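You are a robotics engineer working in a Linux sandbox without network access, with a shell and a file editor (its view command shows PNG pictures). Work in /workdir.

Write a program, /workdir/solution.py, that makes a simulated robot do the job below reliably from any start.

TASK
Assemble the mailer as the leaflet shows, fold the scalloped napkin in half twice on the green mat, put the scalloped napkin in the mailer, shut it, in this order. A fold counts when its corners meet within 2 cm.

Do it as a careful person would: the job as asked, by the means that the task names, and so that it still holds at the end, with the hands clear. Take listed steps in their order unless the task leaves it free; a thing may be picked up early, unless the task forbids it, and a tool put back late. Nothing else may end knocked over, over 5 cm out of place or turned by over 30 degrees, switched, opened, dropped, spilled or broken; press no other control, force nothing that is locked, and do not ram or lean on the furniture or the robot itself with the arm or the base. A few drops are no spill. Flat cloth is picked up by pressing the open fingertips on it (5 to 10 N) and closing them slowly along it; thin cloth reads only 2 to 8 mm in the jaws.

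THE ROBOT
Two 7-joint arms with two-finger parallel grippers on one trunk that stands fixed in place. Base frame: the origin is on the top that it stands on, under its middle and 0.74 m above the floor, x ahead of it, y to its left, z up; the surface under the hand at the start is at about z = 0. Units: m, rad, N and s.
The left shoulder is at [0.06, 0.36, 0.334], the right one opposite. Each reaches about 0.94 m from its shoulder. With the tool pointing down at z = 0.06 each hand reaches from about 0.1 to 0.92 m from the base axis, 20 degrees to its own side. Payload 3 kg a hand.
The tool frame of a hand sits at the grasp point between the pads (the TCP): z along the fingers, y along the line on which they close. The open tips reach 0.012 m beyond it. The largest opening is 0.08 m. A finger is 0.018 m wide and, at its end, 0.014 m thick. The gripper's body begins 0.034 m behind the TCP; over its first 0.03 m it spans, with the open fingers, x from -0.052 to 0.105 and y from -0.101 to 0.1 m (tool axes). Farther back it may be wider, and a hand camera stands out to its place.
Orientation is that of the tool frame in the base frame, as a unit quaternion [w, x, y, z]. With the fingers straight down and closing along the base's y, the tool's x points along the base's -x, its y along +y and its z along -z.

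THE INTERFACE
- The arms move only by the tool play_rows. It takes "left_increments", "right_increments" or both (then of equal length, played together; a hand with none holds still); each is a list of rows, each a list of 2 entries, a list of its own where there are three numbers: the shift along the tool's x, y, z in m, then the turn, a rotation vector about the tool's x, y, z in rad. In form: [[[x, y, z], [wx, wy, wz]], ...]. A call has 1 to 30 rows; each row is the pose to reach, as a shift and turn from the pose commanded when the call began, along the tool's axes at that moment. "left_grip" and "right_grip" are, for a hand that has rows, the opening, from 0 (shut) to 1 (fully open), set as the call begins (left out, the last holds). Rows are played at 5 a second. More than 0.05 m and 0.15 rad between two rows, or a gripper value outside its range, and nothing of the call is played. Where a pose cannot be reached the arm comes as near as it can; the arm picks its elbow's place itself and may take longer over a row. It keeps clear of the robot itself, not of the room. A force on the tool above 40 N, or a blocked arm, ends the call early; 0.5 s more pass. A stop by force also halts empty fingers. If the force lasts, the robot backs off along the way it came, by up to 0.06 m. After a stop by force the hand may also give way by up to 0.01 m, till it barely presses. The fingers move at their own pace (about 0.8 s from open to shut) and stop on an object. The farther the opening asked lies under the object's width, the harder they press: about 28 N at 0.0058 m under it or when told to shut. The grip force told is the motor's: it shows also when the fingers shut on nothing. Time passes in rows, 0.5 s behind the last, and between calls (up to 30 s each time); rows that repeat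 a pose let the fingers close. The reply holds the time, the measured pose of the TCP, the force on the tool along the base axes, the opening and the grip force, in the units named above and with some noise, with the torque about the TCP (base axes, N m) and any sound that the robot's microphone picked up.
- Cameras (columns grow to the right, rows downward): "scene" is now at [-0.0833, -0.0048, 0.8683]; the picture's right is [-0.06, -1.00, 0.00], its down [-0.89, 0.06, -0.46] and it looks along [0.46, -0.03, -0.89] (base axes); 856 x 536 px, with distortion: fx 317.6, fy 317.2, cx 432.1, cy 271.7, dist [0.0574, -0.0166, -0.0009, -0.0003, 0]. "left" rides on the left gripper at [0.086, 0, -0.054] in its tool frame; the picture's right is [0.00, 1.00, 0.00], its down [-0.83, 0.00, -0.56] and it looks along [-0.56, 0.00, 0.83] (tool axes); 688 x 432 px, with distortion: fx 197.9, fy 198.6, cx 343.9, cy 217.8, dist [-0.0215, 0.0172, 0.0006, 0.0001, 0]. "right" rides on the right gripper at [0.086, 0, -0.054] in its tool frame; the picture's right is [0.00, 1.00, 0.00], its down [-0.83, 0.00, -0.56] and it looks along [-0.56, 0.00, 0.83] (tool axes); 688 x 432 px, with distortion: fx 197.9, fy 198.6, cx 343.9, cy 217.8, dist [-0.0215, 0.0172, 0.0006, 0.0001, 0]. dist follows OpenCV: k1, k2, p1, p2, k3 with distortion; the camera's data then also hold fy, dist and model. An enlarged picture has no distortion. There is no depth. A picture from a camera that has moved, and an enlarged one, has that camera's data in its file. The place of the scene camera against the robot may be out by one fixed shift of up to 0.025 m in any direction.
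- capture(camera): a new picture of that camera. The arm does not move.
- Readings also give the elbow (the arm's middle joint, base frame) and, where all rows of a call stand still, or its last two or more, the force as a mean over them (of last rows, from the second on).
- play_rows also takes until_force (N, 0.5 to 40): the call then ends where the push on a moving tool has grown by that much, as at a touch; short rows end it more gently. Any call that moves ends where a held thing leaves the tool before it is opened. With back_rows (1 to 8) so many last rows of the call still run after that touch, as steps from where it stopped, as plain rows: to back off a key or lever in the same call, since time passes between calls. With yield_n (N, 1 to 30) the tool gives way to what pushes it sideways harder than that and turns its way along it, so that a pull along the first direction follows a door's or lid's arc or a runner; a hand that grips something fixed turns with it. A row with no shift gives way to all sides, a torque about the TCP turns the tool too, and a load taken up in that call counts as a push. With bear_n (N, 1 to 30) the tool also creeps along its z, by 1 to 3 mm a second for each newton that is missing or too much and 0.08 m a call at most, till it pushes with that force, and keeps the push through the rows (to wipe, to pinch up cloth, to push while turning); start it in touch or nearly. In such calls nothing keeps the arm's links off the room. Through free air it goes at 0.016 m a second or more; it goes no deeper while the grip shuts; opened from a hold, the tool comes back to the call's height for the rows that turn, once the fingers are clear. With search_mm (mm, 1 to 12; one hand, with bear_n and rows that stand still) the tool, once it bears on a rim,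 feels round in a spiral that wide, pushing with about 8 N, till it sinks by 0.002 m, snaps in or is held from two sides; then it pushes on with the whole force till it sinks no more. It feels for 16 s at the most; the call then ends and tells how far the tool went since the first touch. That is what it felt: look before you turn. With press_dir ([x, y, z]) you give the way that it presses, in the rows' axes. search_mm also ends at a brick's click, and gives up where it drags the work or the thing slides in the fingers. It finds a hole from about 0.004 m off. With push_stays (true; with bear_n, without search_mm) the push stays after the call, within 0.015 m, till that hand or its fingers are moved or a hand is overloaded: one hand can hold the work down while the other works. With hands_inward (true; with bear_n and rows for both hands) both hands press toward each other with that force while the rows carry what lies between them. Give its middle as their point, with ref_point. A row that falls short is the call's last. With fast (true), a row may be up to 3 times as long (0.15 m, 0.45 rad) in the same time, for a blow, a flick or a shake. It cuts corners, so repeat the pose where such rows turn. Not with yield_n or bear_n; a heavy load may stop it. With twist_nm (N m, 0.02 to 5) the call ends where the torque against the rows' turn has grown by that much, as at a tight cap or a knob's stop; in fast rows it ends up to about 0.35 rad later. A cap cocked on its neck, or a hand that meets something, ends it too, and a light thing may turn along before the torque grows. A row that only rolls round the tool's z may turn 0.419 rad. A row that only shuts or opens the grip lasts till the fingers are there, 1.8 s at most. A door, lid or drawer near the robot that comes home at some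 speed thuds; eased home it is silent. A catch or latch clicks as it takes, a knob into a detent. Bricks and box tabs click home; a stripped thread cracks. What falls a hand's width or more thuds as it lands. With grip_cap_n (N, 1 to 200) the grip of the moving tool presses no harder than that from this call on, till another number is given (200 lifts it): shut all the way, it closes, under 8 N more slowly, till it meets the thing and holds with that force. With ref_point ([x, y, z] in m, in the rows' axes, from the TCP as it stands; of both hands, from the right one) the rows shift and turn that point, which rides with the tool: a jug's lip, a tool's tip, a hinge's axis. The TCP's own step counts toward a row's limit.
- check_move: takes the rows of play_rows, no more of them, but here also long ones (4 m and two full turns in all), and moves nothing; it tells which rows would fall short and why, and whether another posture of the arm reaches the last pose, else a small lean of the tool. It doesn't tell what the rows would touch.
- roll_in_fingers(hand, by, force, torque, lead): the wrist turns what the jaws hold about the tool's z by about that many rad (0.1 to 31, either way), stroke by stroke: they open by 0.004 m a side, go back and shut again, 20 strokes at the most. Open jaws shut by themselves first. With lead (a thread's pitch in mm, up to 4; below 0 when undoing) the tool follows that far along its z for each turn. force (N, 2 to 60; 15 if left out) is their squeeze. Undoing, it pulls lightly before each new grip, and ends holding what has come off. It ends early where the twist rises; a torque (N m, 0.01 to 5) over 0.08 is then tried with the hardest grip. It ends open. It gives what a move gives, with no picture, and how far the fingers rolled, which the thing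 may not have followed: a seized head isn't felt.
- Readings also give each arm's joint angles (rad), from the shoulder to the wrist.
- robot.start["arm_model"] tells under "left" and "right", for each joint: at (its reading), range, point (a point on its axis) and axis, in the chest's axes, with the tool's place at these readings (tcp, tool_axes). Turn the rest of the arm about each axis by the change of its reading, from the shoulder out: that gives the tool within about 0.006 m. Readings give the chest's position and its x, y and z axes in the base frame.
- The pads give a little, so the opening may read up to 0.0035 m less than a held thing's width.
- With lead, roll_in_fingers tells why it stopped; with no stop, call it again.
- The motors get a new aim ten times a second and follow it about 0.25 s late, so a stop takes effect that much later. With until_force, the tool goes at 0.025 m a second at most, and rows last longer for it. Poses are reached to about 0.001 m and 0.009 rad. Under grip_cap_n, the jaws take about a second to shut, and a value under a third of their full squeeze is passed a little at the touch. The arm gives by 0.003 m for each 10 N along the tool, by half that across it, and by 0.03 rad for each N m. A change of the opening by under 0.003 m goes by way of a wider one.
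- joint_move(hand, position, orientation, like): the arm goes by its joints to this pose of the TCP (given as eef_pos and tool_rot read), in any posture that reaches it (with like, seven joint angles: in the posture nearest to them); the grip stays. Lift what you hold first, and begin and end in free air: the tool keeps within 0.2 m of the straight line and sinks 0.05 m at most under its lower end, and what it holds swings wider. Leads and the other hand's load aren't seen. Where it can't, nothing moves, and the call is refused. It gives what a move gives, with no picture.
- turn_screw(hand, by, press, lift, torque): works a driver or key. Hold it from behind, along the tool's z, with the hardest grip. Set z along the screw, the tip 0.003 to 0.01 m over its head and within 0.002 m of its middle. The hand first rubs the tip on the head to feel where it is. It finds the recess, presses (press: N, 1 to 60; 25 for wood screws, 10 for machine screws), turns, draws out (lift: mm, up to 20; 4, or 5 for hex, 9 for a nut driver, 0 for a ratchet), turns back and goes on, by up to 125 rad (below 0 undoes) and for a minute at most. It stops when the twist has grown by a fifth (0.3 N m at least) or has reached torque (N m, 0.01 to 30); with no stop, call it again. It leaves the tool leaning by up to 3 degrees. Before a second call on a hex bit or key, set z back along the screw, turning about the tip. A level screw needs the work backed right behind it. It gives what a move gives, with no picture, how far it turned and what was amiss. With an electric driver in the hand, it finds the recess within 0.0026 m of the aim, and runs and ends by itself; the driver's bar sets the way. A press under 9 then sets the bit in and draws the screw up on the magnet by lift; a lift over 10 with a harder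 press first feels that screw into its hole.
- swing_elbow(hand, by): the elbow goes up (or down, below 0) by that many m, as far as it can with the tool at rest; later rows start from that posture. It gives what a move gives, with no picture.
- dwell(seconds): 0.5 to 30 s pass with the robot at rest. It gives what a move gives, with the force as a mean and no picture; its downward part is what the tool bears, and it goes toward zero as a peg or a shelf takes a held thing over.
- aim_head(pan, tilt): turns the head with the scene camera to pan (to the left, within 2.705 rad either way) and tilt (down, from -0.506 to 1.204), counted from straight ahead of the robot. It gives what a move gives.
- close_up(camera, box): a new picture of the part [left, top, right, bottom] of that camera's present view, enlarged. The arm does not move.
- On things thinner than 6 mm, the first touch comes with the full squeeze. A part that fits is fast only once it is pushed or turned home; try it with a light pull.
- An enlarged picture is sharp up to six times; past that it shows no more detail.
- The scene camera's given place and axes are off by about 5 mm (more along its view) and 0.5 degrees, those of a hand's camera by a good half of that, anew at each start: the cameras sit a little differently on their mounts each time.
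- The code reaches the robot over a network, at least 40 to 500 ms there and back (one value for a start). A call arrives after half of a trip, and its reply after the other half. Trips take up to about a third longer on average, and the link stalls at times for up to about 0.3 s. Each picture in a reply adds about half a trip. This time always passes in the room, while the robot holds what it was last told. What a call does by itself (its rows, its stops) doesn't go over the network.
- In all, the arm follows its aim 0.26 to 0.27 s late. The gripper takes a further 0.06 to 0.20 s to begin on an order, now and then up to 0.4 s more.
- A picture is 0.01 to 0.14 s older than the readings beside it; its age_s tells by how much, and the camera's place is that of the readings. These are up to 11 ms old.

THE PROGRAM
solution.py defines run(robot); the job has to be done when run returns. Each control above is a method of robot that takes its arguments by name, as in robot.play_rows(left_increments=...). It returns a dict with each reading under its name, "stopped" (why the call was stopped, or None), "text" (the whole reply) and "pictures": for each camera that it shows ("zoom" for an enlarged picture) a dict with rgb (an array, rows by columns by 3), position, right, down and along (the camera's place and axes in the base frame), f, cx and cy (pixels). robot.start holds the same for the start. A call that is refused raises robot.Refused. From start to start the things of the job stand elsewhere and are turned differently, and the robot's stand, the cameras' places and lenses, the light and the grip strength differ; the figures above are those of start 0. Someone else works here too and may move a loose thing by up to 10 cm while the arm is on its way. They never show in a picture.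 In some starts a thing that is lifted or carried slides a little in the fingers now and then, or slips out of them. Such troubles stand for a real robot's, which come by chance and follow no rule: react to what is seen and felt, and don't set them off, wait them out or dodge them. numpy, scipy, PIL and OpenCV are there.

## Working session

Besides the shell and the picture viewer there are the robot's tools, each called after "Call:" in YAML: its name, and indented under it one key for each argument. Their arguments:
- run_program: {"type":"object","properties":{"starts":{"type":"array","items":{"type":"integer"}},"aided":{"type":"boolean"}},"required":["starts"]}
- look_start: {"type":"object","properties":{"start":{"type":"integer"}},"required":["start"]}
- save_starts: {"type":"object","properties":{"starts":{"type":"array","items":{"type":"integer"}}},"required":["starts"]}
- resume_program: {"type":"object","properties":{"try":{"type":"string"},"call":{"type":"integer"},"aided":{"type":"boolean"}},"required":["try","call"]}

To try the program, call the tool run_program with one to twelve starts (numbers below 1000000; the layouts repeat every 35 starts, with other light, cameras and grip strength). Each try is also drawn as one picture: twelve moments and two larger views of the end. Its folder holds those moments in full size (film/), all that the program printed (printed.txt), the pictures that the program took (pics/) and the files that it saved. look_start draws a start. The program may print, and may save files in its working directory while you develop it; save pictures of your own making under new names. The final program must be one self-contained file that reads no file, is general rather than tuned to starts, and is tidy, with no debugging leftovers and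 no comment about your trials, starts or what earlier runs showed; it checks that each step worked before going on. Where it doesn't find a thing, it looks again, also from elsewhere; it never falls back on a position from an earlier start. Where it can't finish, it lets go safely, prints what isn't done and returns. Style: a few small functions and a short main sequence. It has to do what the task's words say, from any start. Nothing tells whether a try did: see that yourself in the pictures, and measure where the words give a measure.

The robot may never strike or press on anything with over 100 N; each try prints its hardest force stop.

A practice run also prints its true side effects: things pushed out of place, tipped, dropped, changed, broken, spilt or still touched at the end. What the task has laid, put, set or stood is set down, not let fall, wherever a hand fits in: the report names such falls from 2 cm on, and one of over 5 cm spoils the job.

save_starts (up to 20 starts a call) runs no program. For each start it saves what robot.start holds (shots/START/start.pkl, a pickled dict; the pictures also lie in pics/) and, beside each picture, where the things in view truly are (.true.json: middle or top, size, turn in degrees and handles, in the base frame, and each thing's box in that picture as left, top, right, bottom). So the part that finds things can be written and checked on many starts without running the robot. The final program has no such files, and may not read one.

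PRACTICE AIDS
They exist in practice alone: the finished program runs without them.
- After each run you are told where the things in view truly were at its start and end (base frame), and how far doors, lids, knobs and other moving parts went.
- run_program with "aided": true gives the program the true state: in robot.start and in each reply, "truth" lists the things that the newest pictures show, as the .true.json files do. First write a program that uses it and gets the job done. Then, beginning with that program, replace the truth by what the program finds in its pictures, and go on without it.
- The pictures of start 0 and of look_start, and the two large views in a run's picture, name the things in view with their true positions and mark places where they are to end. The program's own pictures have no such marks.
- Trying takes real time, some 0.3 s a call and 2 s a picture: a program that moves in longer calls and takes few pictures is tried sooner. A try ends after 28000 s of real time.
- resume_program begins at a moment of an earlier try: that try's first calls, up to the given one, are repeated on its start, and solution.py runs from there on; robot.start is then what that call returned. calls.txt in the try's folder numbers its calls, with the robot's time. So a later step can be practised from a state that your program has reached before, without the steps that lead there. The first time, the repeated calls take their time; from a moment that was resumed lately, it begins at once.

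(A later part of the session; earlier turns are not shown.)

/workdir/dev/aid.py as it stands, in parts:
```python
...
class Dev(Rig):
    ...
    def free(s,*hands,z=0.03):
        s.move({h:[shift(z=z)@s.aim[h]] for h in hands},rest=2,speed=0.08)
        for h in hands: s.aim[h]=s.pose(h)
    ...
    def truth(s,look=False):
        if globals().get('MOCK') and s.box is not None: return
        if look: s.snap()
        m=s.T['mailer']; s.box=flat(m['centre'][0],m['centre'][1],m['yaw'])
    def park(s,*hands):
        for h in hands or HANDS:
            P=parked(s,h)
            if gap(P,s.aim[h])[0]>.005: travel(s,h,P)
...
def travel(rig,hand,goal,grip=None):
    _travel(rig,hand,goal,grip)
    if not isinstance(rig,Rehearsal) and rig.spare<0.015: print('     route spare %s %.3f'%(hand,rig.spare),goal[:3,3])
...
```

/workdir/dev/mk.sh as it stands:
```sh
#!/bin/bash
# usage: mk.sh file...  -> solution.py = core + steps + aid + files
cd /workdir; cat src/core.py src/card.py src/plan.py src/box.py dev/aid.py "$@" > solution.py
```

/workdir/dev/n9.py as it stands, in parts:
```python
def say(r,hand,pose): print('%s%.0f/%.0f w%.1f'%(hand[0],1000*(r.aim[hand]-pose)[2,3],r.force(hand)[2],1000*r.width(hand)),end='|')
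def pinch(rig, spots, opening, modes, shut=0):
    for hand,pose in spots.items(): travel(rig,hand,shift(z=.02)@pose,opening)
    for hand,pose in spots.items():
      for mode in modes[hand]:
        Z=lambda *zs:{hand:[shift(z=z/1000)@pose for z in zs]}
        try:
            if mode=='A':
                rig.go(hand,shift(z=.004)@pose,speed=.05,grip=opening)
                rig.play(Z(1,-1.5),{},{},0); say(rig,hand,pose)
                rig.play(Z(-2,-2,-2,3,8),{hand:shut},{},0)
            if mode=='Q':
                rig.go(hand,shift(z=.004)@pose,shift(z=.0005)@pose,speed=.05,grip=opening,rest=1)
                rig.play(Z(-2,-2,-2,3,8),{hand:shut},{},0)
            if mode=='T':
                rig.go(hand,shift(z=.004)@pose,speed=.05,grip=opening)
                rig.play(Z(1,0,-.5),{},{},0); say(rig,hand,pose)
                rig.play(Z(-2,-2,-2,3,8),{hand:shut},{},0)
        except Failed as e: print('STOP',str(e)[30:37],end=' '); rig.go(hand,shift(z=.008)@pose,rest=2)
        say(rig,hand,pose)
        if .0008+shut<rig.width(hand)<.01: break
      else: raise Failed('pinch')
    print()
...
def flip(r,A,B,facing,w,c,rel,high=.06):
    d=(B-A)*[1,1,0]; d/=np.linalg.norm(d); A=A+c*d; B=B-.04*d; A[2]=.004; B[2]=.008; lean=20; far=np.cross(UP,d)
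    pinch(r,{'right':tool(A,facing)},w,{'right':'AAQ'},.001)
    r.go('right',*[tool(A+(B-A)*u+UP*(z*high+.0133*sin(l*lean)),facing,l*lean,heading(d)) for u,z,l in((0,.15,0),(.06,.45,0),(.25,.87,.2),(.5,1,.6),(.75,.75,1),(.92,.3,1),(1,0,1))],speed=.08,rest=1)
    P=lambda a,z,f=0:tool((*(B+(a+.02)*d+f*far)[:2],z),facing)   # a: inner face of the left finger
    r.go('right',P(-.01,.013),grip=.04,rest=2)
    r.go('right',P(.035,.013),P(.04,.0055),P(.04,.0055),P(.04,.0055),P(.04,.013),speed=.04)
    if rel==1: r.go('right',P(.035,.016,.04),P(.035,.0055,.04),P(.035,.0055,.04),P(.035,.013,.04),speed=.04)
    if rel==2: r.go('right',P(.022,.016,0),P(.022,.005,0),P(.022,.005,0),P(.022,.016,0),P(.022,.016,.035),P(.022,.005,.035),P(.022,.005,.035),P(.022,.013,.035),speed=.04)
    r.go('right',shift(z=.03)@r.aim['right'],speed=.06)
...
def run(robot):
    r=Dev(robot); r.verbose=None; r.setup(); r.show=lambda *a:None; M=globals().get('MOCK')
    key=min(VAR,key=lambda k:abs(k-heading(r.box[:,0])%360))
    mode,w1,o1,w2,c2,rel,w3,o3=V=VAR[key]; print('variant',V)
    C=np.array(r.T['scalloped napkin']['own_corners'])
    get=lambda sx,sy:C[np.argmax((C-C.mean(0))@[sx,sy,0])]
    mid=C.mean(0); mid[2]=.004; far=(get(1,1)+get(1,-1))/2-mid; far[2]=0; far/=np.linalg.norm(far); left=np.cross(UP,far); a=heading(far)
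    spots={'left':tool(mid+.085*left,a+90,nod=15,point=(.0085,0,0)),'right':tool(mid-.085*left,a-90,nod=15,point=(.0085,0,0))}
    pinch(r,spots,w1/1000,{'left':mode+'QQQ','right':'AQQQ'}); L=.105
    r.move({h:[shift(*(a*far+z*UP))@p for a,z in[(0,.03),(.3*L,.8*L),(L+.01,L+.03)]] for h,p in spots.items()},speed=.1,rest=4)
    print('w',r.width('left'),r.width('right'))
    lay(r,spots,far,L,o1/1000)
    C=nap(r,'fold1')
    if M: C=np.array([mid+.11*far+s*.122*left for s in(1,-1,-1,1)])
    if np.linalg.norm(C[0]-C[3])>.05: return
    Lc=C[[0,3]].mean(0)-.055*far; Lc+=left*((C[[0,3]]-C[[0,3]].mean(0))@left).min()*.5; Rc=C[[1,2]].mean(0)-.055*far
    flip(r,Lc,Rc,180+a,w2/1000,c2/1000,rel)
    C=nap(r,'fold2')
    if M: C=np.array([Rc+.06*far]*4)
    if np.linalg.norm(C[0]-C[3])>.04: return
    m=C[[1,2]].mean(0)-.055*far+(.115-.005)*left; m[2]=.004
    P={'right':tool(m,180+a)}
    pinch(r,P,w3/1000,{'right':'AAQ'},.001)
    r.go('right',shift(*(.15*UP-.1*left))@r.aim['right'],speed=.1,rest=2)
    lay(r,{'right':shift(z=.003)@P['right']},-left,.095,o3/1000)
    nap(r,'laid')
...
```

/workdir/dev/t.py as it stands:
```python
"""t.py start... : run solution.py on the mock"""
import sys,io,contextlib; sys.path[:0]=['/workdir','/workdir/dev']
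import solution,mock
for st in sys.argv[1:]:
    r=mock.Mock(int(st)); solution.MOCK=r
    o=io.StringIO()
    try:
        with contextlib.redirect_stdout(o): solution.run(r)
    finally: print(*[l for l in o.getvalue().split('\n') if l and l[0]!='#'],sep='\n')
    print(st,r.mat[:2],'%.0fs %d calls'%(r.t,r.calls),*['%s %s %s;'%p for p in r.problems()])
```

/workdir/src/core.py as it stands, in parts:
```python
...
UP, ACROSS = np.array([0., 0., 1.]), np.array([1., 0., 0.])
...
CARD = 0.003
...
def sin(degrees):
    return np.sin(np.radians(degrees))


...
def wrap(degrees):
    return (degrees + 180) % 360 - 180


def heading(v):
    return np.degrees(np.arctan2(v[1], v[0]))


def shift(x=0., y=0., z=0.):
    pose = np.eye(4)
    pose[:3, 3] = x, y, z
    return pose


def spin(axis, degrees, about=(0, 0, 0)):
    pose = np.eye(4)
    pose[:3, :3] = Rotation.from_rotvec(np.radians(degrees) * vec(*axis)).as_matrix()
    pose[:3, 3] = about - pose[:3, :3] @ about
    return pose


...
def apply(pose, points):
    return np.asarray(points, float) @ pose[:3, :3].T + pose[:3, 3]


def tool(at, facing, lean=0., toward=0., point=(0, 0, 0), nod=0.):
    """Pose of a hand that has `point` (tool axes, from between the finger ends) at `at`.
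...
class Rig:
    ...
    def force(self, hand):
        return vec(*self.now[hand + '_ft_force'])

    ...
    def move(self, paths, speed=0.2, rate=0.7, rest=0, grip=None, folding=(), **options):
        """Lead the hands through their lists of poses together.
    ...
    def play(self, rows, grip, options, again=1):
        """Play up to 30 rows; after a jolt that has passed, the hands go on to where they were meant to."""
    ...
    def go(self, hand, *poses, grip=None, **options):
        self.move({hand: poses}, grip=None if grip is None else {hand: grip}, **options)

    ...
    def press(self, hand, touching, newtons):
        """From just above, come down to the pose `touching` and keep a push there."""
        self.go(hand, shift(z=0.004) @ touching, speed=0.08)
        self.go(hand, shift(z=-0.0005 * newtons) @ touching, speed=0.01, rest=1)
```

```bash
cd /workdir; python3 - <<'E'
s=open('dev/n9.py').read()
s=s.replace("""            if mode=='Q':""","""            if mode in 'CD':
                n=6 if mode=='C' else 3.5
                rig.go(hand,shift(z=.004)@pose,shift(z=.0005)@pose,speed=.05,grip=opening)
                rig.play({hand:[rig.aim[hand]]*4},{},{'bear_n':n},0); say(rig,hand,pose)
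                rig.play({hand:[rig.aim[hand]]*4},{hand:shut},{'bear_n':n},0)
                rig.play(Z(3,3),{},{},0)
            if mode=='Q':""")
s=s.replace("{'right':'AAQ'}","{'right':'CCAQ'}")
s=s.replace("""    mode,w1,o1""","""    try: drag(r,*DRAG[key])
    except Failed as e: print('drag',e); r.free('left','right')
    mode,w1,o1""")
s=s.replace("""spots={'left':tool(mid+.085*left,a+90,nod=15,point=(.0085,0,0)),'right':tool(mid-.085*left,a-90,nod=15,point=(.0085,0,0))}""","""spots={'right':tool(mid-.085*left,a-90,nod=15,point=(.0085,0,0)),'left':tool(mid+.085*left,a+90,nod=15,point=(.0085,0,0))}""")
s=s.replace("'right':'AQQQ'","'right':'CCAQ'")
s=s[:s.index('VAR={')]+'''VAR={133:('T',36,14,44,9,0,44,14),114:('Q',30,14,44,9,0,44,20),70:('T',30,14,44,10,0,40,14),82:('Q',36,14,44,10,0,44,20),204:('D',36,14,44,9,0,40,14),
 120:('D',30,14,44,9,0,44,20),250:('Q',26,14,44,10,0,50,20),273:('Q',36,14,44,9,0,40,14),174:('Q',40,14,44,9,0,40,14),216:('D',36,14,44,9,0,40,14)}
DRAG={133:(1,0,0,0,.08,8),114:(1,0,-.11,0,.08,8),70:(1,.135,-.11,0,.05,8),82:(1,.175,0,90,.08,8),204:(1,0,.324,0,.08,8),120:(1,0,-.11,0,.08,4),
 250:(2,.125,0,0,0,6),273:(2,.17,0,0,0,6),174:(2,.125,0,0,0,10),216:(1,0,0,0,.08,4)}
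def drag(r,n,x,y,along,w,N):
    B=r.box; yaw=heading(B[:,0]); turn=20 if yaw%360<190 else -20
    if n==1:
        f=min((yaw+along+90,yaw+along-90),key=lambda f:abs(wrap(f-190)))
        spots={'right':tool(apply(B,(x,y,CARD)),f)}
    else:
        P=sorted([apply(B,(s*x,y,CARD)) if abs(sin(yaw))>.7 else apply(B,(0,.08+s*(x+.04),CARD)) for s in(1,-1)],key=lambda p:p[1])
        spots={'right':tool(P[0],180),'left':tool(P[1],180)}
    for h,p in spots.items(): travel(r,h,shift(z=.015)@p,w)
    for h,p in spots.items(): r.press(h,p,N)
    c=apply(B,(0,.06,0)); D=shift(.02,0)@spin(UP,turn,c); print('DRAG',n,x,y,w,N,'F',r.force('right'),end=' ')
    r.move({h:[spin(UP,turn*t,c+[.0,0,0])@r.aim[h] for t in(.25,.5,.75,1)]+[D@r.aim[h]] for h in spots},speed=.04,rate=.25,rest=1); print(r.force('right'),end=' ')
    r.move({h:[shift(z=.02)@r.aim[h]] for h in spots},speed=.03); r.truth(True)
    E=np.linalg.inv(D@B)@r.box; print('turn %d err'%turn,np.round(E[:2,3]*1000),heading(E[:,0]).round())
'''
open('dev/n10.py','w').write(s)
E
dev/mk.sh dev/n10.py; python3 dev/t.py 0 1 2 3 4 9 14 20 12 22 2>&1 | grep -v -E '^(r|l)[-0-9]|^w |^fold|^laid|variant' | cut -c1-400
```

```text
DRAG 1 0 0 0.08 8 F [0. 0. 0.] [0. 0. 0.] turn 20 err [-3. 13.] -20.0
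     route spare left 0.001 [0.362  0.1607 0.0382]
0 [0.37 0.08] 109s 54 calls
DRAG 1 0 -0.11 0.08 8 F [0. 0. 0.] [0. 0. 0.] turn 20 err [-7. 18.] -20.0
1 [0.37 0.03] 109s 53 calls travel:9 arms body/wrist 0.016; travel:10 arms bulge/bulge -0.003; travel:7 arms bulge/bulge 0.012; pinch:12 arms bulge/bulge -0.004; pinch:13 arms bulge/bulge -0.006; pinch:14 arms bulge/bulge -0.007; pinch:15 arms bulge/bulge -0.007; pinch:17 arms bulge/bulge -0.011; pinch:18 arms bulge/bulge -0.01; run:12 arms bulge/bulge -0.008; lay:1 r leaflet 0.017; lay:1 arms bul
DRAG 1 0.135 -0.11 0.05 8 F [0. 0. 0.] [0. 0. 0.] turn 20 err [-21.  24.] -20.0
2 [0.37 0.18] 111s 54 calls lay:1 r leaflet 0.017;
DRAG 1 0.175 0 0.08 8 F [0. 0. 0.] [0. 0. 0.] turn 20 err [-16.  23.] -20.0
3 [0.37 0.18] 107s 52 calls
DRAG 1 0 0.324 0.08 8 F [0. 0. 0.] [0. 0. 0.] turn -20 err [40.  2.] 20.0
4 [0.32 0.13] 112s 54 calls travel:10 l joint4 0.036; travel:10 l pole -0.011; pinch:12 l pole -0.023; pinch:13 l pole -0.023; pinch:14 l pole -0.02; pinch:15 l pole -0.013; run:12 l pole -0.002; lay:1 l pole 0.012; lay:2 l pole 0.02;
DRAG 1 0 -0.11 0.08 4 F [0. 0. 0.] [0. 0. 0.] turn 20 err [-5. 16.] -20.0
9 [0.32 0.13] 109s 54 calls travel:10 l joint4 0.035; travel:10 l pole -0.011; pinch:12 l pole -0.023; pinch:13 l pole -0.022; pinch:14 l pole -0.02; pinch:15 l pole -0.013; run:12 l pole -0.001; lay:1 l pole 0.012; lay:2 l pole 0.02;
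     route spare right -0.002 [ 0.2542 -0.3675  0.0304]
DRAG 2 0.125 0 0 6 F [0. 0. 0.] [0. 0. 0.] turn -20 err [ 33. -12.] 20.0
     route spare right -0.091 [0.3652 0.1003 0.0382]
     route spare left -0.070 [0.3623 0.2602 0.0382]
14 [0.37 0.18] 121s 59 calls travel:7 r reach -0.254; travel:7 r joint4 0.02; travel:7 arms bulge/fore -0.097; travel:9 r table 0.013; travel:9 r pole -0.008; travel:9 arms fore/j6 -0.102; travel:10 r reach -0.07; travel:10 r joint4 0.02; travel:10 r rightwall -0.056; travel:10 r self 0.004; travel:10 arms fore/j6 -0.09; drag:9 r self 0.006; drag:11 r joint4 0.02; drag:11 r rightwall 0.01; drag:11
DRAG 2 0.17 0 0 6 F [0. 0. 0.] [0. 0. 0.] turn -20 err [ 26. -16.] 20.0
     route spare right -0.087 [ 0.3155 -0.0492  0.0382]
     route spare left -0.081 [0.3125 0.1107 0.0382]
20 [0.32 0.03] 121s 59 calls travel:7 r reach -0.045; travel:7 r joint4 0.02; travel:7 arms fore/wrist -0.095; travel:9 arms wrist/wrist -0.095; travel:10 r reach -0.024; travel:10 r joint4 0.02; travel:10 arms fore/wrist -0.106; pinch:13 arms bulge/bulge 0.018; pinch:14 arms bulge/bulge 0.015; pinch:15 arms bulge/bulge 0.013; pinch:17 arms bulge/bulge 0.01; pinch:18 arms bulge/bulge 0.011; run:12
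DRAG 2 0.125 0 0 10 F [0. 0. 0.] [0. 0. 0.] turn 20 err [-1. -1.] -20.0
     route spare right -0.091 [0.365  0.1008 0.0382]
     route spare left -0.070 [0.362  0.2607 0.0382]
12 [0.37 0.18] 119s 58 calls travel:7 arms bulge/fore -0.093; travel:9 arms j6/j6 -0.102; travel:10 arms fore/fore -0.091;
     route spare right 0.003 [ 0.241  -0.179   0.0304]
DRAG 1 0 0 0.08 4 F [0. 0. 0.] [0. 0. 0.] turn -20 err [40. -2.] 20.0
22 [0.37 0.28] 116s 55 calls travel:10 r reach -0.074; travel:7 r reach -0.032; travel:7 r joint4 0.02; pinch:12 r reach -0.099; pinch:13 r reach -0.099; pinch:14 r reach -0.099; pinch:15 r reach -0.096; flip:3 r reach -0.09;
```

```bash
cd /workdir; python3 - <<'E'
s=open('dev/n10.py').read()
s=s.replace("250:('Q',26","179:('Q',26").replace("273:('Q',36","87:('Q',36").replace("216:('D'","118:('D'")
s=s.replace("250:(2,.125,0,0,0,6),273:(2,.17,0,0,0,6),174:(2,.125,0,0,0,10),216:(1,0,0,0,.08,4)","179:(1,0,0,0,.08,4),87:(2,.125,0,0,0,6),174:(1,0,.22,0,.08,6),118:(2,.16,0,0,0,6)")
s=s.replace("""heading(E[:,0]).round())
""","""heading(E[:,0]).round())
    if n==2: r.park('left')
""")
open('dev/n10.py','w').write(s)
E
dev/mk.sh dev/n10.py; python3 dev/t.py 27 8 12 34 2>&1 | grep -v -E '^(r|l)[-0-9]|^w |^fold|^laid|variant' | cut -c1-400
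```

```text
DRAG 1 0 0 0.08 4 F [0. 0. 0.] [0. 0. 0.] turn 20 err [-2. -3.] -20.0
27 [0.37 0.23] 108s 53 calls
DRAG 2 0.125 0 0 6 F [0. 0. 0.] [0. 0. 0.] turn 20 err [-15.  23.] -20.0
     route spare left 0.010 [0.33   0.28   0.2124]
8 [0.37 0.23] 122s 61 calls travel:10 l joint4 0.033; lay:1 r leaflet 0.02;
DRAG 1 0 0.22 0.08 6 F [0. 0. 0.] [0. 0. 0.] turn 20 err [-1. -1.] -20.0
12 [0.37 0.18] 109s 52 calls
DRAG 2 0.16 0 0 6 F [0. 0. 0.] [0. 0. 0.] turn 20 err [-6. 17.] -20.0
34 [0.32 0.13] 124s 64 calls
```

Call:
run_program:
  starts: [0,1,2,3,4,9,27,8,12,34]
  aided: true

```text
start 0: the program ran to its end; ended at 108 s after 58 calls; force stops 2, the hardest at 40 N; side effects: none; picture: runs/061_start0/film.png
truly, at the start (base frame, m): mailer middle [0.413, -0.335, 0.002], turned 133.0 degrees; scalloped napkin middle [0.366, 0.079, 0.003], its own corners [[0.237, 0.201, 0.004], [0.243, -0.044, 0.004], [0.49, -0.039, 0.004], [0.484, 0.205, 0.004]], 100% lying open; green mat top [0.37, 0.08, 0.003], turned -90.0 degrees; mailer inside top [0.41, -0.338, 0.003], turned 133.0 degrees; mailer leaflet middle [0.647, 0.063, 0.133], turned -90.0 degrees; mailer left outer wall middle [0.497, -0.425, 0.002], turned to 0.0 degrees (shut 90.0, open 0.0); mailer front wall middle [0.494, -0.26, 0.002], turned to 0.0 degrees (shut 90.0, open 0.0); mailer back wall middle [0.332, -0.41, 0.002], turned to -0.0 degrees (shut 90.0, open 0.0); mailer left wall top middle [0.515, -0.445, 0.002], turned to 0.0 degrees (shut 90.0, open 0.0); mailer right outer wall middle [0.33, -0.245, 0.002], turned to 0.0 degrees (shut 90.0, open 0.0); mailer left inner wall middle [0.534, -0.464, 0.002], turned to 0.0 degrees (shut 90.0, open 0.0); mailer left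 front ear middle [0.584, -0.358, 0.002], turned to -0.0 degrees (shut 90.0, open 0.0); mailer left back ear middle [0.425, -0.507, 0.002], turned to 0.0 degrees (shut 90.0, open 0.0); mailer right wall top middle [0.311, -0.225, 0.002], turned to 0.0 degrees (shut 90.0, open 0.0); mailer right front ear middle [0.402, -0.163, 0.002], turned to -0.0 degrees (shut 90.0, open 0.0); mailer right back ear middle [0.242, -0.312, 0.002], turned to 0.0 degrees (shut 90.0, open 0.0)
truly, at the end (base frame, m): mailer middle [0.406, -0.333, 0.002], turned 135.0 degrees; scalloped napkin middle [0.403, 0.023, 0.008], its own corners [[0.462, -0.022, 0.013], [0.45, -0.021, 0.004], [0.474, -0.027, 0.012], [0.456, -0.039, 0.019]], 26% lying open; green mat top [0.37, 0.08, 0.003], turned -90.0 degrees; mailer inside top [0.403, -0.336, 0.003], turned 135.0 degrees; mailer right front ear middle [0.389, -0.161, 0.002], turned to 0.0 degrees (shut 90.0, open 0.0); mailer front wall middle [0.484, -0.256, 0.002], turned to 0.1 degrees (shut 90.0, open 0.0); round seal middle [0.437, 0.375, 0.05], turned -90.0 degrees; mailer right outer wall middle [0.32, -0.246, 0.002], turned to 0.0 degrees (shut 90.0, open 0.0); mailer right wall top middle [0.3, -0.227, 0.002], turned to -0.0 degrees (shut 90.0, open 0.0); mailer right inner wall middle [0.281, -0.208, 0.002], turned to -0.0 degrees (shut 90.0, open 0.0); seal block middle [0.465, 0.375, 0.025], turned -90.0 degrees; teal hemmed napkin middle [0.294, 0.386, 0.002], its own corners [[0.229, 0.443, 0.001], [0.228, 0.438, 0.002], [0.233, 0.439, 0.003], [0.234, 0.441, 0.003]], 27% lying open; mailer left front ear middle [0.577, -0.352, 0.002], turned to 0.0 degrees (shut 90.0, open 0.0); mailer right back ear middle [0.234, -0.315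, 0.002], turned to 0.0 degrees (shut 90.0, open 0.0); mailer back wall middle [0.327, -0.411, 0.002], turned to 0.0 degrees (shut 90.0, open 0.0); mailer left outer wall middle [0.492, -0.421, 0.002], turned to 0.0 degrees (shut 90.0, open 0.0)
truly, parts that move: mailer left outer wall turns from 90 (shut) to 0 (open) degrees: 0 at the start, 0 to 0 on the way, 0 at the end; mailer front wall turns from 90 (shut) to 0 (open) degrees: 0 at the start, 0 to 0.1 on the way, 0.1 at the end; mailer back wall turns from 90 (shut) to 0 (open) degrees: -0 at the start, -0 to 0.1 on the way, 0 at the end; mailer left wall top turns from 90 (shut) to 0 (open) degrees: 0 at the start, 0 to 0 on the way, -0 at the end; mailer right outer wall turns from 90 (shut) to 0 (open) degrees: 0 at the start, 0 to 0 on the way, 0 at the end; mailer left inner wall turns from 90 (shut) to 0 (open) degrees: 0 at the start, 0 to 0 on the way, -0 at the end; mailer left front ear turns from 90 (shut) to 0 (open) degrees: -0 at the start, -0 to -0 on the way, 0 at the end; mailer left back ear turns from 90 (shut) to 0 (open) degrees: 0 at the start, 0 to 0 on the way, 0 at the end
DRAG 1 0 0 0.08 8 F [-4.  1. 12.] drag a move was stopped: stopped in row 2 (right hand): the force on the tool passed its limit at 40 N (the readings are from after the stop); the commanded pose is now the measured one
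variant ('T', 36, 14, 44, 9, 0, 44, 14)
r-0/7 w35.4|r3/-1 w1.6|l-1/4 w36.0|l8/-1 w1.9|
w 0.0019 0.0016
fold1 [[79,124,4],[86,-120,4],[99,-114,4],[74,129,4]] span 249
r0/4 w44.0|r3/3 w2.8|
fold2 [[91,-123,10],[87,-132,4],[102,-125,4],[86,-137,9]] span 21
r1/6 w44.1|r3/3 w2.1|
laid [[92,-102,13],[80,-101,4],[104,-107,12],[86,-119,19]] span 26

start 1: the program ran to its end; ended at 107 s after 64 calls; force stops 6, the hardest at 40 N; side effects: none; picture: runs/061_start1/film.png
truly, at the start (base frame, m): mailer middle [0.314, -0.428, 0.002], turned 114.0 degrees; scalloped napkin middle [0.366, 0.029, 0.003], its own corners [[0.238, 0.151, 0.004], [0.244, -0.094, 0.004], [0.49, -0.089, 0.004], [0.484, 0.155, 0.004]], 100% lying open; green mat top [0.37, 0.03, 0.003], turned -90.0 degrees; mailer inside top [0.31, -0.429, 0.003], turned 114.0 degrees; mailer leaflet middle [0.628, 0.073, 0.133], turned -91.0 degrees; mailer front wall middle [0.415, -0.384, 0.002], turned to 0.0 degrees (shut 90.0, open 0.0); mailer right outer wall middle [0.265, -0.316, 0.002], turned to 0.0 degrees (shut 90.0, open 0.0); mailer right front ear middle [0.361, -0.261, 0.002], turned to -0.0 degrees (shut 90.0, open 0.0); mailer left outer wall middle [0.363, -0.54, 0.002], turned to 0.0 degrees (shut 90.0, open 0.0); mailer right wall top middle [0.254, -0.29, 0.002], turned to 0.0 degrees (shut 90.0, open 0.0); mailer left front ear middle [0.468, -0.507, 0.002], turned to -0.0 degrees (shut 90.0, open 0.0); mailer back wall middle [0.213, -0.472, 0.002], turned to -0.0 degrees (shut 90.0, open 0.0); mailer left wall top middle [0.374, -0.565, 0.002], turned to 0.0 degrees (shut 90.0, open 0.0); mailer right inner wall middle [0.243, -0.266, 0.002], turned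 to 0.0 degrees (shut 90.0, open 0.0); mailer left inner wall middle [0.385, -0.59, 0.002], turned to 0.0 degrees (shut 90.0, open 0.0); mailer right back ear middle [0.16, -0.349, 0.002], turned to 0.0 degrees (shut 90.0, open 0.0)
truly, at the end (base frame, m): mailer middle [0.306, -0.411, 0.002], turned 119.0 degrees; scalloped napkin middle [0.403, -0.02, 0.009], its own corners [[0.463, -0.072, 0.01], [0.46, -0.079, 0.004], [0.464, -0.078, 0.004], [0.453, -0.076, 0.007]], 24% lying open; green mat top [0.37, 0.03, 0.003], turned -90.0 degrees; mailer inside top [0.303, -0.413, 0.003], turned 119.0 degrees; mailer right front ear middle [0.338, -0.241, 0.002], turned to 0.2 degrees (shut 90.0, open 0.0); round seal middle [0.437, 0.325, 0.05], turned -90.0 degrees; mailer front wall middle [0.403, -0.358, 0.002], turned to 0.0 degrees (shut 90.0, open 0.0); seal block middle [0.465, 0.325, 0.025], turned -90.0 degrees; teal hemmed napkin middle [0.294, 0.336, 0.002], its own corners [[0.229, 0.393, 0.001], [0.228, 0.388, 0.002], [0.233, 0.389, 0.003], [0.234, 0.391, 0.003]], 27% lying open; mailer right outer wall middle [0.247, -0.303, 0.002], turned to 0.1 degrees (shut 90.0, open 0.0); mailer right wall top middle [0.234, -0.279, 0.002], turned to -0.0 degrees (shut 90.0, open 0.0); mailer right inner wall middle [0.221, -0.256, 0.002], turned to -0.0 degrees (shut 90.0, open 0.0); mailer left front ear middle [0.466, -0.476, 0.002], turned to 0.1 degrees (shut 90.0, open 0.0); purple hemmed napkin middle [0.454, 0.481, 0.002], its own corners [[0.391, 0.541, 0.001], [0.39, 0.535, 0.002], [0.395, 0.536, 0.003], [0.396, 0.538, 0.003]], 27% lying open; green hemmed napkin middle [0.289, 0.496, 0.002], its own corners [[0.231, 0.56, 0.001], [0.229, 0.554, 0.002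], [0.234, 0.555, 0.003], [0.235, 0.557, 0.003]], 27% lying open; mailer left outer wall middle [0.365, -0.518, 0.002], turned to 0.0 degrees (shut 90.0, open 0.0)
truly, parts that move: mailer front wall turns from 90 (shut) to 0 (open) degrees: 0 at the start, 0 to 0 on the way, 0 at the end; mailer right outer wall turns from 90 (shut) to 0 (open) degrees: 0 at the start, 0 to 0.1 on the way, 0.1 at the end; mailer right front ear turns from 90 (shut) to 0 (open) degrees: -0 at the start, -0 to 0.2 on the way, 0.2 at the end; mailer left outer wall turns from 90 (shut) to 0 (open) degrees: 0 at the start, 0 to 0 on the way, 0 at the end; mailer right wall top turns from 90 (shut) to 0 (open) degrees: 0 at the start, 0 to 0 on the way, -0 at the end; mailer left front ear turns from 90 (shut) to 0 (open) degrees: -0 at the start, -0 to 0.1 on the way, 0.1 at the end; mailer back wall turns from 90 (shut) to 0 (open) degrees: -0 at the start, -0.1 to -0 on the way, -0.1 at the end; mailer left wall top turns from 90 (shut) to 0 (open) degrees: 0 at the start, 0 to 0 on the way, -0 at the end
DRAG 1 0 -0.11 0.08 8 F [-1.6  0.8  9.9] drag a move was stopped: stopped in row 3 (right hand): the force on the tool passed its limit at 40 N (the readings are from after the stop); the commanded pose is now the measured one
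variant ('Q', 30, 14, 44, 9, 0, 44, 20)
STOP  row 4  r8/0 w30.4|STOP  row 4  r8/0 w30.4|r-2/3 w30.4|STOP  row 1  r8/1 w1.5|STOP  row 5  l8/-0 w1.7|
w 0.0017 0.0015
fold1 [[92,123,4],[94,-122,4],[92,-123,5],[91,121,5]] span 246
r0/7 w43.8|r3/3 w6.0|
fold2 [[94,-131,8],[95,-130,4],[96,-132,5],[89,-140,8]] span 12
r1/4 w44.3|r3/4 w2.4|
laid [[93,-102,10],[90,-109,4],[94,-108,4],[83,-106,7]] span 12

start 2: the program ran to its end; ended at 90 s after 46 calls; force stops 1, the hardest at 40 N; side effects: none; picture: runs/061_start2/film.png
truly, at the start (base frame, m): mailer middle [0.329, -0.228, 0.002], turned 70.0 degrees; scalloped napkin middle [0.366, 0.179, 0.003], its own corners [[0.238, 0.3, 0.004], [0.243, 0.056, 0.004], [0.49, 0.06, 0.004], [0.484, 0.305, 0.004]], 100% lying open; green mat top [0.37, 0.18, 0.003], turned -90.0 degrees; mailer inside top [0.325, -0.227, 0.003], turned 70.0 degrees; mailer leaflet middle [0.628, 0.223, 0.133], turned -88.0 degrees; mailer front wall middle [0.433, -0.266, 0.002], turned to 0.0 degrees (shut 90.0, open 0.0); mailer left front ear middle [0.385, -0.391, 0.002], turned to -0.0 degrees (shut 90.0, open 0.0); mailer right front ear middle [0.478, -0.14, 0.002], turned to -0.0 degrees (shut 90.0, open 0.0); mailer left outer wall middle [0.287, -0.343, 0.002], turned to 0.0 degrees (shut 90.0, open 0.0); mailer right outer wall middle [0.371, -0.113, 0.002], turned to 0.0 degrees (shut 90.0, open 0.0); mailer left wall top middle [0.277, -0.369, 0.002], turned to 0.0 degrees (shut 90.0, open 0.0); mailer right wall top middle [0.381, -0.087, 0.002], turned to 0.0 degrees (shut 90.0, open 0.0); mailer left inner wall middle [0.268, -0.394, 0.002], turned to 0.0 degrees (shut 90.0, open 0.0); round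 seal middle [0.437, 0.475, 0.05], turned -90.0 degrees; mailer right inner wall middle [0.39, -0.062, 0.002], turned to 0.0 degrees (shut 90.0, open 0.0); seal block middle [0.465, 0.475, 0.025], turned -90.0 degrees
truly, at the end (base frame, m): mailer middle [0.338, -0.209, 0.002], turned 80.0 degrees; scalloped napkin middle [0.411, 0.119, 0.008], its own corners [[0.509, 0.165, 0.004], [0.465, 0.045, 0.004], [0.464, 0.045, 0.005], [0.445, 0.039, 0.01]], 34% lying open; green mat top [0.37, 0.18, 0.003], turned -90.0 degrees; mailer inside top [0.334, -0.208, 0.003], turned 80.0 degrees; mailer right front ear middle [0.469, -0.096, 0.002], turned to 0.0 degrees (shut 90.0, open 0.0); mailer right outer wall middle [0.36, -0.088, 0.002], turned to 0.1 degrees (shut 90.0, open 0.0); mailer right wall top middle [0.364, -0.061, 0.002], turned to -0.0 degrees (shut 90.0, open 0.0); round seal middle [0.437, 0.475, 0.05], turned -90.0 degrees; mailer right inner wall middle [0.369, -0.035, 0.002], turned to -0.0 degrees (shut 90.0, open 0.0); mailer front wall middle [0.447, -0.228, 0.002], turned to 0.0 degrees (shut 90.0, open 0.0); seal block middle [0.465, 0.475, 0.025], turned -90.0 degrees; teal hemmed napkin middle [0.295, 0.485, 0.002], its own corners [[0.229, 0.543, 0.001], [0.228, 0.538, 0.002], [0.233, 0.538, 0.003], [0.234, 0.541, 0.003]], 27% lying open; mailer right back ear middle [0.254, -0.058, 0.002], turned to 0.0 degrees (shut 90.0, open 0.0); mailer back wall middle [0.229, -0.19, 0.002], turned to -0.0 degrees (shut 90.0, open 0.0); purple hemmed napkin middle [0.455, 0.63, 0.002], its own corners [[0.391, 0.691, 0.001], [0.39, 0.685, 0.002], [0.395, 0.686, 0.003], [0.396, 0.688, 0.003]], 27% lying open; green hemmed napkin middle [0.29, 0.646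, 0.002], its own corners [[0.231, 0.71, 0.001], [0.229, 0.704, 0.002], [0.234, 0.705, 0.003], [0.235, 0.707, 0.003]], 27% lying open
truly, parts that move: mailer front wall turns from 90 (shut) to 0 (open) degrees: 0 at the start, 0 to 0 on the way, 0 at the end; mailer left front ear turns from 90 (shut) to 0 (open) degrees: -0 at the start, -0 to -0 on the way, 0 at the end; mailer right front ear turns from 90 (shut) to 0 (open) degrees: -0 at the start, -0 to -0 on the way, 0 at the end; mailer left outer wall turns from 90 (shut) to 0 (open) degrees: 0 at the start, 0 to 0 on the way, 0 at the end; mailer right outer wall turns from 90 (shut) to 0 (open) degrees: 0 at the start, 0 to 0.1 on the way, 0.1 at the end; mailer left wall top turns from 90 (shut) to 0 (open) degrees: 0 at the start, 0 to 0 on the way, 0 at the end; mailer right wall top turns from 90 (shut) to 0 (open) degrees: 0 at the start, 0 to 0 on the way, -0 at the end; mailer left inner wall turns from 90 (shut) to 0 (open) degrees: 0 at the start, 0 to 0 on the way, -0 at the end
DRAG 1 0.135 -0.11 0.05 8 F [-3.5 -1.4 11.1] [-4.1  0.6 10.1] turn 20 err [-2. 15.] -10.0
variant ('T', 30, 14, 44, 10, 0, 40, 14)
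r0/6 w30.1|r3/2 w1.6|l-1/0 w30.3|STOP  row 5  l8/-0 w1.9|
w 0.0019 0.0016
fold1 [[92,122,4],[93,-122,4],[91,-125,5],[89,120,5]] span 247
r0/6 w44.2|r3/2 w6.9|
fold2 [[139,-15,4],[95,-135,4],[94,-135,5],[75,-141,10]] span 141

start 3: the program ran to its end; ended at 106 s after 58 calls; force stops 1, the hardest at 40 N; side effects: none; picture: runs/061_start3/film.png
truly, at the start (base frame, m): mailer middle [0.299, -0.195, 0.002], turned 82.0 degrees; scalloped napkin middle [0.366, 0.179, 0.003], its own corners [[0.238, 0.3, 0.004], [0.243, 0.056, 0.004], [0.49, 0.06, 0.004], [0.484, 0.305, 0.004]], 100% lying open; green mat top [0.37, 0.18, 0.003], turned -90.0 degrees; mailer inside top [0.295, -0.194, 0.003], turned 82.0 degrees; mailer leaflet middle [0.642, 0.195, 0.133], turned -91.0 degrees; mailer front wall middle [0.408, -0.211, 0.002], turned to 0.0 degrees (shut 90.0, open 0.0); mailer left front ear middle [0.388, -0.343, 0.002], turned to -0.0 degrees (shut 90.0, open 0.0); round seal middle [0.437, 0.475, 0.05], turned -90.0 degrees; mailer right front ear middle [0.427, -0.078, 0.002], turned to -0.0 degrees (shut 90.0, open 0.0); mailer left outer wall middle [0.282, -0.316, 0.002], turned to 0.0 degrees (shut 90.0, open 0.0); seal block middle [0.465, 0.475, 0.025], turned -90.0 degrees; mailer left wall top middle [0.278, -0.343, 0.002], turned to 0.0 degrees (shut 90.0, open 0.0); mailer left inner wall middle [0.274, -0.37, 0.002], turned to 0.0 degrees (shut 90.0, open 0.0); mailer right outer wall middle [0.317, -0.074, 0.002], turned to 0.0 degrees (shut 90.0, open 0.0); mailer right wall top middle [0.321, -0.046, 0.002], turned to 0.0 degrees (shut 90.0, open 0.0); mailer right inner wall middle [0.325, -0.02, 0.002],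 turned to 0.0 degrees (shut 90.0, open 0.0)
truly, at the end (base frame, m): mailer middle [0.293, -0.183, 0.002], turned 90.0 degrees; scalloped napkin middle [0.392, 0.097, 0.016], its own corners [[0.445, 0.049, 0.004], [0.446, 0.099, 0.004], [0.423, 0.064, 0.004], [0.437, 0.065, 0.004]], 21% lying open; green mat top [0.37, 0.18, 0.003], turned -90.0 degrees; mailer inside top [0.289, -0.183, 0.003], turned 90.0 degrees; mailer front wall middle [0.404, -0.182, 0.002], turned to 0.0 degrees (shut 90.0, open 0.0); mailer right front ear middle [0.402, -0.048, 0.002], turned to 0.0 degrees (shut 90.0, open 0.0); round seal middle [0.437, 0.475, 0.05], turned -90.0 degrees; mailer right outer wall middle [0.293, -0.06, 0.002], turned to 0.0 degrees (shut 90.0, open 0.0); mailer right wall top middle [0.292, -0.033, 0.002], turned to -0.2 degrees (shut 90.0, open 0.0); seal block middle [0.465, 0.475, 0.025], turned -90.0 degrees; teal hemmed napkin middle [0.295, 0.485, 0.002], its own corners [[0.229, 0.543, 0.001], [0.228, 0.538, 0.002], [0.233, 0.538, 0.003], [0.234, 0.541, 0.003]], 27% lying open; mailer right inner wall middle [0.292, -0.006, 0.002], turned to 0.2 degrees (shut 90.0, open 0.0); mailer left front ear middle [0.404, -0.316, 0.002], turned to 0.0 degrees (shut 90.0, open 0.0); purple hemmed napkin middle [0.455, 0.63, 0.002], its own corners [[0.391, 0.691, 0.001], [0.39, 0.685, 0.002], [0.395, 0.686, 0.003], [0.396, 0.688, 0.003]], 27% lying open; green hemmed napkin middle [0.29, 0.646, 0.002], its own corners [[0.231, 0.71, 0.001], [0.229, 0.704, 0.002], [0.234, 0.705, 0.003], [0.235, 0.707, 0.003]], 27% lying open; mailer left outer wall middle [0.294, -0.305, 0.002], turned to 0.0 degrees (shut 90.0, open 0.0)
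truly, parts that move: mailer front wall turns from 90 (shut) to 0 (open) degrees: 0 at the start, 0 to 0 on the way, 0 at the end; mailer left front ear turns from 90 (shut) to 0 (open) degrees: -0 at the start, -0 to -0 on the way, 0 at the end; mailer right front ear turns from 90 (shut) to 0 (open) degrees: -0 at the start, -0 to -0 on the way, 0 at the end; mailer left outer wall turns from 90 (shut) to 0 (open) degrees: 0 at the start, 0 to 0 on the way, 0 at the end; mailer left wall top turns from 90 (shut) to 0 (open) degrees: 0 at the start, 0 to 0 on the way, -0 at the end; mailer left inner wall turns from 90 (shut) to 0 (open) degrees: 0 at the start, 0 to 0 on the way, 0 at the end; mailer right outer wall turns from 90 (shut) to 0 (open) degrees: 0 at the start, 0 to 0 on the way, 0 at the end; mailer right wall top turns from 90 (shut) to 0 (open) degrees: 0 at the start, -0.2 to 0 on the way, -0.2 at the end
DRAG 1 0.175 0 0.08 8 F [-0.9 -0.1  7.6] [-4.8  1.1 12.1] turn 20 err [-3. 27.] -12.0
variant ('Q', 36, 14, 44, 10, 0, 44, 20)
r-0/5 w36.2|r3/1 w1.7|l8/-0 w1.8|
w 0.0018 0.0017
fold1 [[83,117,4],[78,-128,4],[73,-142,5],[102,101,4]] span 259
r0/6 w44.3|r3/2 w2.7|
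fold2 [[61,-163,6],[81,-127,4],[79,-144,4],[83,-154,5]] span 41
r1/5 w43.6|r3/2 w6.5|
laid [[75,-131,4],[76,-81,4],[53,-116,4],[67,-115,4]] span 50

start 4: the program ran to its end; ended at 104 s after 58 calls; force stops 0; side effects: none; picture: runs/061_start4/film.png
truly, at the start (base frame, m): mailer middle [0.274, -0.28, 0.002], turned -156.0 degrees; scalloped napkin middle [0.316, 0.129, 0.003], its own corners [[0.187, 0.251, 0.004], [0.193, 0.006, 0.004], [0.44, 0.011, 0.004], [0.434, 0.255, 0.004]], 100% lying open; green mat top [0.32, 0.13, 0.003], turned -90.0 degrees; mailer inside top [0.275, -0.283, 0.003], turned -156.0 degrees; mailer leaflet middle [0.594, 0.118, 0.133], turned -89.0 degrees; mailer left lid wing middle [0.46, -0.443, 0.002], turned to 0.0 degrees (shut 90.0, open 0.0); mailer left back ear middle [0.44, -0.325, 0.002], turned to 0.0 degrees (shut 90.0, open 0.0); mailer left inner wall middle [0.435, -0.208, 0.002], turned to 0.0 degrees (shut 90.0, open 0.0); mailer left wall top middle [0.411, -0.219, 0.002], turned to 0.0 degrees (shut 90.0, open 0.0); mailer lid middle [0.362, -0.48, 0.002], turned to 0.0 degrees (shut 90.0, open 0.0); mailer left outer wall middle [0.386, -0.23, 0.002], turned to 0.0 degrees (shut 90.0, open 0.0); mailer back wall middle [0.318, -0.381, 0.002], turned to -0.0 degrees (shut 90.0, open 0.0); mailer tuck flap middle [0.405, -0.577, 0.002], turned to 0.0 degrees (shut 90.0, open 0.0); mailer left front ear middle [0.352, -0.125, 0.002], turned to -0.0 degrees (shut 90.0, open 0.0); mailer right lid wing middle [0.269, -0.528, 0.002], turned to 0.0 degrees (shut 90.0, open 0.0)
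truly, at the end (base frame, m): mailer middle [0.276, -0.279, 0.002], turned -167.0 degrees; scalloped napkin middle [0.367, 0.086, 0.012], its own corners [[0.426, 0.055, 0.009], [0.414, 0.028, 0.004], [0.446, 0.036, 0.006], [0.422, 0.029, 0.005]], 25% lying open; green mat top [0.32, 0.13, 0.003], turned -90.0 degrees; mailer inside top [0.277, -0.283, 0.003], turned -167.0 degrees; mailer left front ear middle [0.38, -0.142, 0.002], turned to 0.1 degrees (shut 90.0, open 0.0); round seal middle [0.387, 0.425, 0.05], turned -90.0 degrees; mailer left inner wall middle [0.448, -0.238, 0.002], turned to 0.0 degrees (shut 90.0, open 0.0); mailer left wall top middle [0.421, -0.245, 0.002], turned to 0.0 degrees (shut 90.0, open 0.0); mailer left outer wall middle [0.395, -0.251, 0.002], turned to 0.0 degrees (shut 90.0, open 0.0); seal block middle [0.415, 0.425, 0.025], turned -90.0 degrees; mailer front wall middle [0.25, -0.172, 0.002], turned to 0.0 degrees (shut 90.0, open 0.0); mailer left back ear middle [0.431, -0.355, 0.002], turned to 0.0 degrees (shut 90.0, open 0.0); teal hemmed napkin middle [0.244, 0.436, 0.002], its own corners [[0.179, 0.493, 0.001], [0.178, 0.488, 0.002], [0.183, 0.489, 0.003], [0.184, 0.491, 0.003]], 27% lying open; purple hemmed napkin middle [0.404, 0.581, 0.002], its own corners [[0.341, 0.641, 0.001], [0.34, 0.635, 0.002], [0.345, 0.636, 0.003], [0.345, 0.638, 0.003]], 27% lying open; green hemmed napkin middle [0.239, 0.596, 0.002], its own corners [[0.181, 0.66, 0.001], [0.179, 0.654, 0.002], [0.184, 0.655, 0.003], [0.185, 0.657, 0.003]], 27% lying open; mailer back wall middle [0.301, -0.387, 0.002], turned to -0.0 degrees (shut 90.0, open 0.0)
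truly, parts that move: mailer left lid wing turns from 90 (shut) to 0 (open) degrees: 0 at the start, 0 to 0.1 on the way, 0.1 at the end; mailer left back ear turns from 90 (shut) to 0 (open) degrees: 0 at the start, 0 to 0 on the way, 0 at the end; mailer left inner wall turns from 90 (shut) to 0 (open) degrees: 0 at the start, 0 to 0 on the way, 0 at the end; mailer left wall top turns from 90 (shut) to 0 (open) degrees: 0 at the start, 0 to 0 on the way, 0 at the end; mailer lid turns from 90 (shut) to 0 (open) degrees: 0 at the start, 0 to 0 on the way, 0 at the end; mailer left outer wall turns from 90 (shut) to 0 (open) degrees: 0 at the start, 0 to 0 on the way, 0 at the end; mailer back wall turns from 90 (shut) to 0 (open) degrees: -0 at the start, -0 to -0 on the way, -0 at the end; mailer tuck flap turns from 90 (shut) to 0 (open) degrees: 0 at the start, -0.1 to 0 on the way, 0 at the end
DRAG 1 0 0.324 0.08 8 F [-2.9  4.  11.2] [-5.8  0.5 12.4] turn -20 err [38.  1.] 9.0
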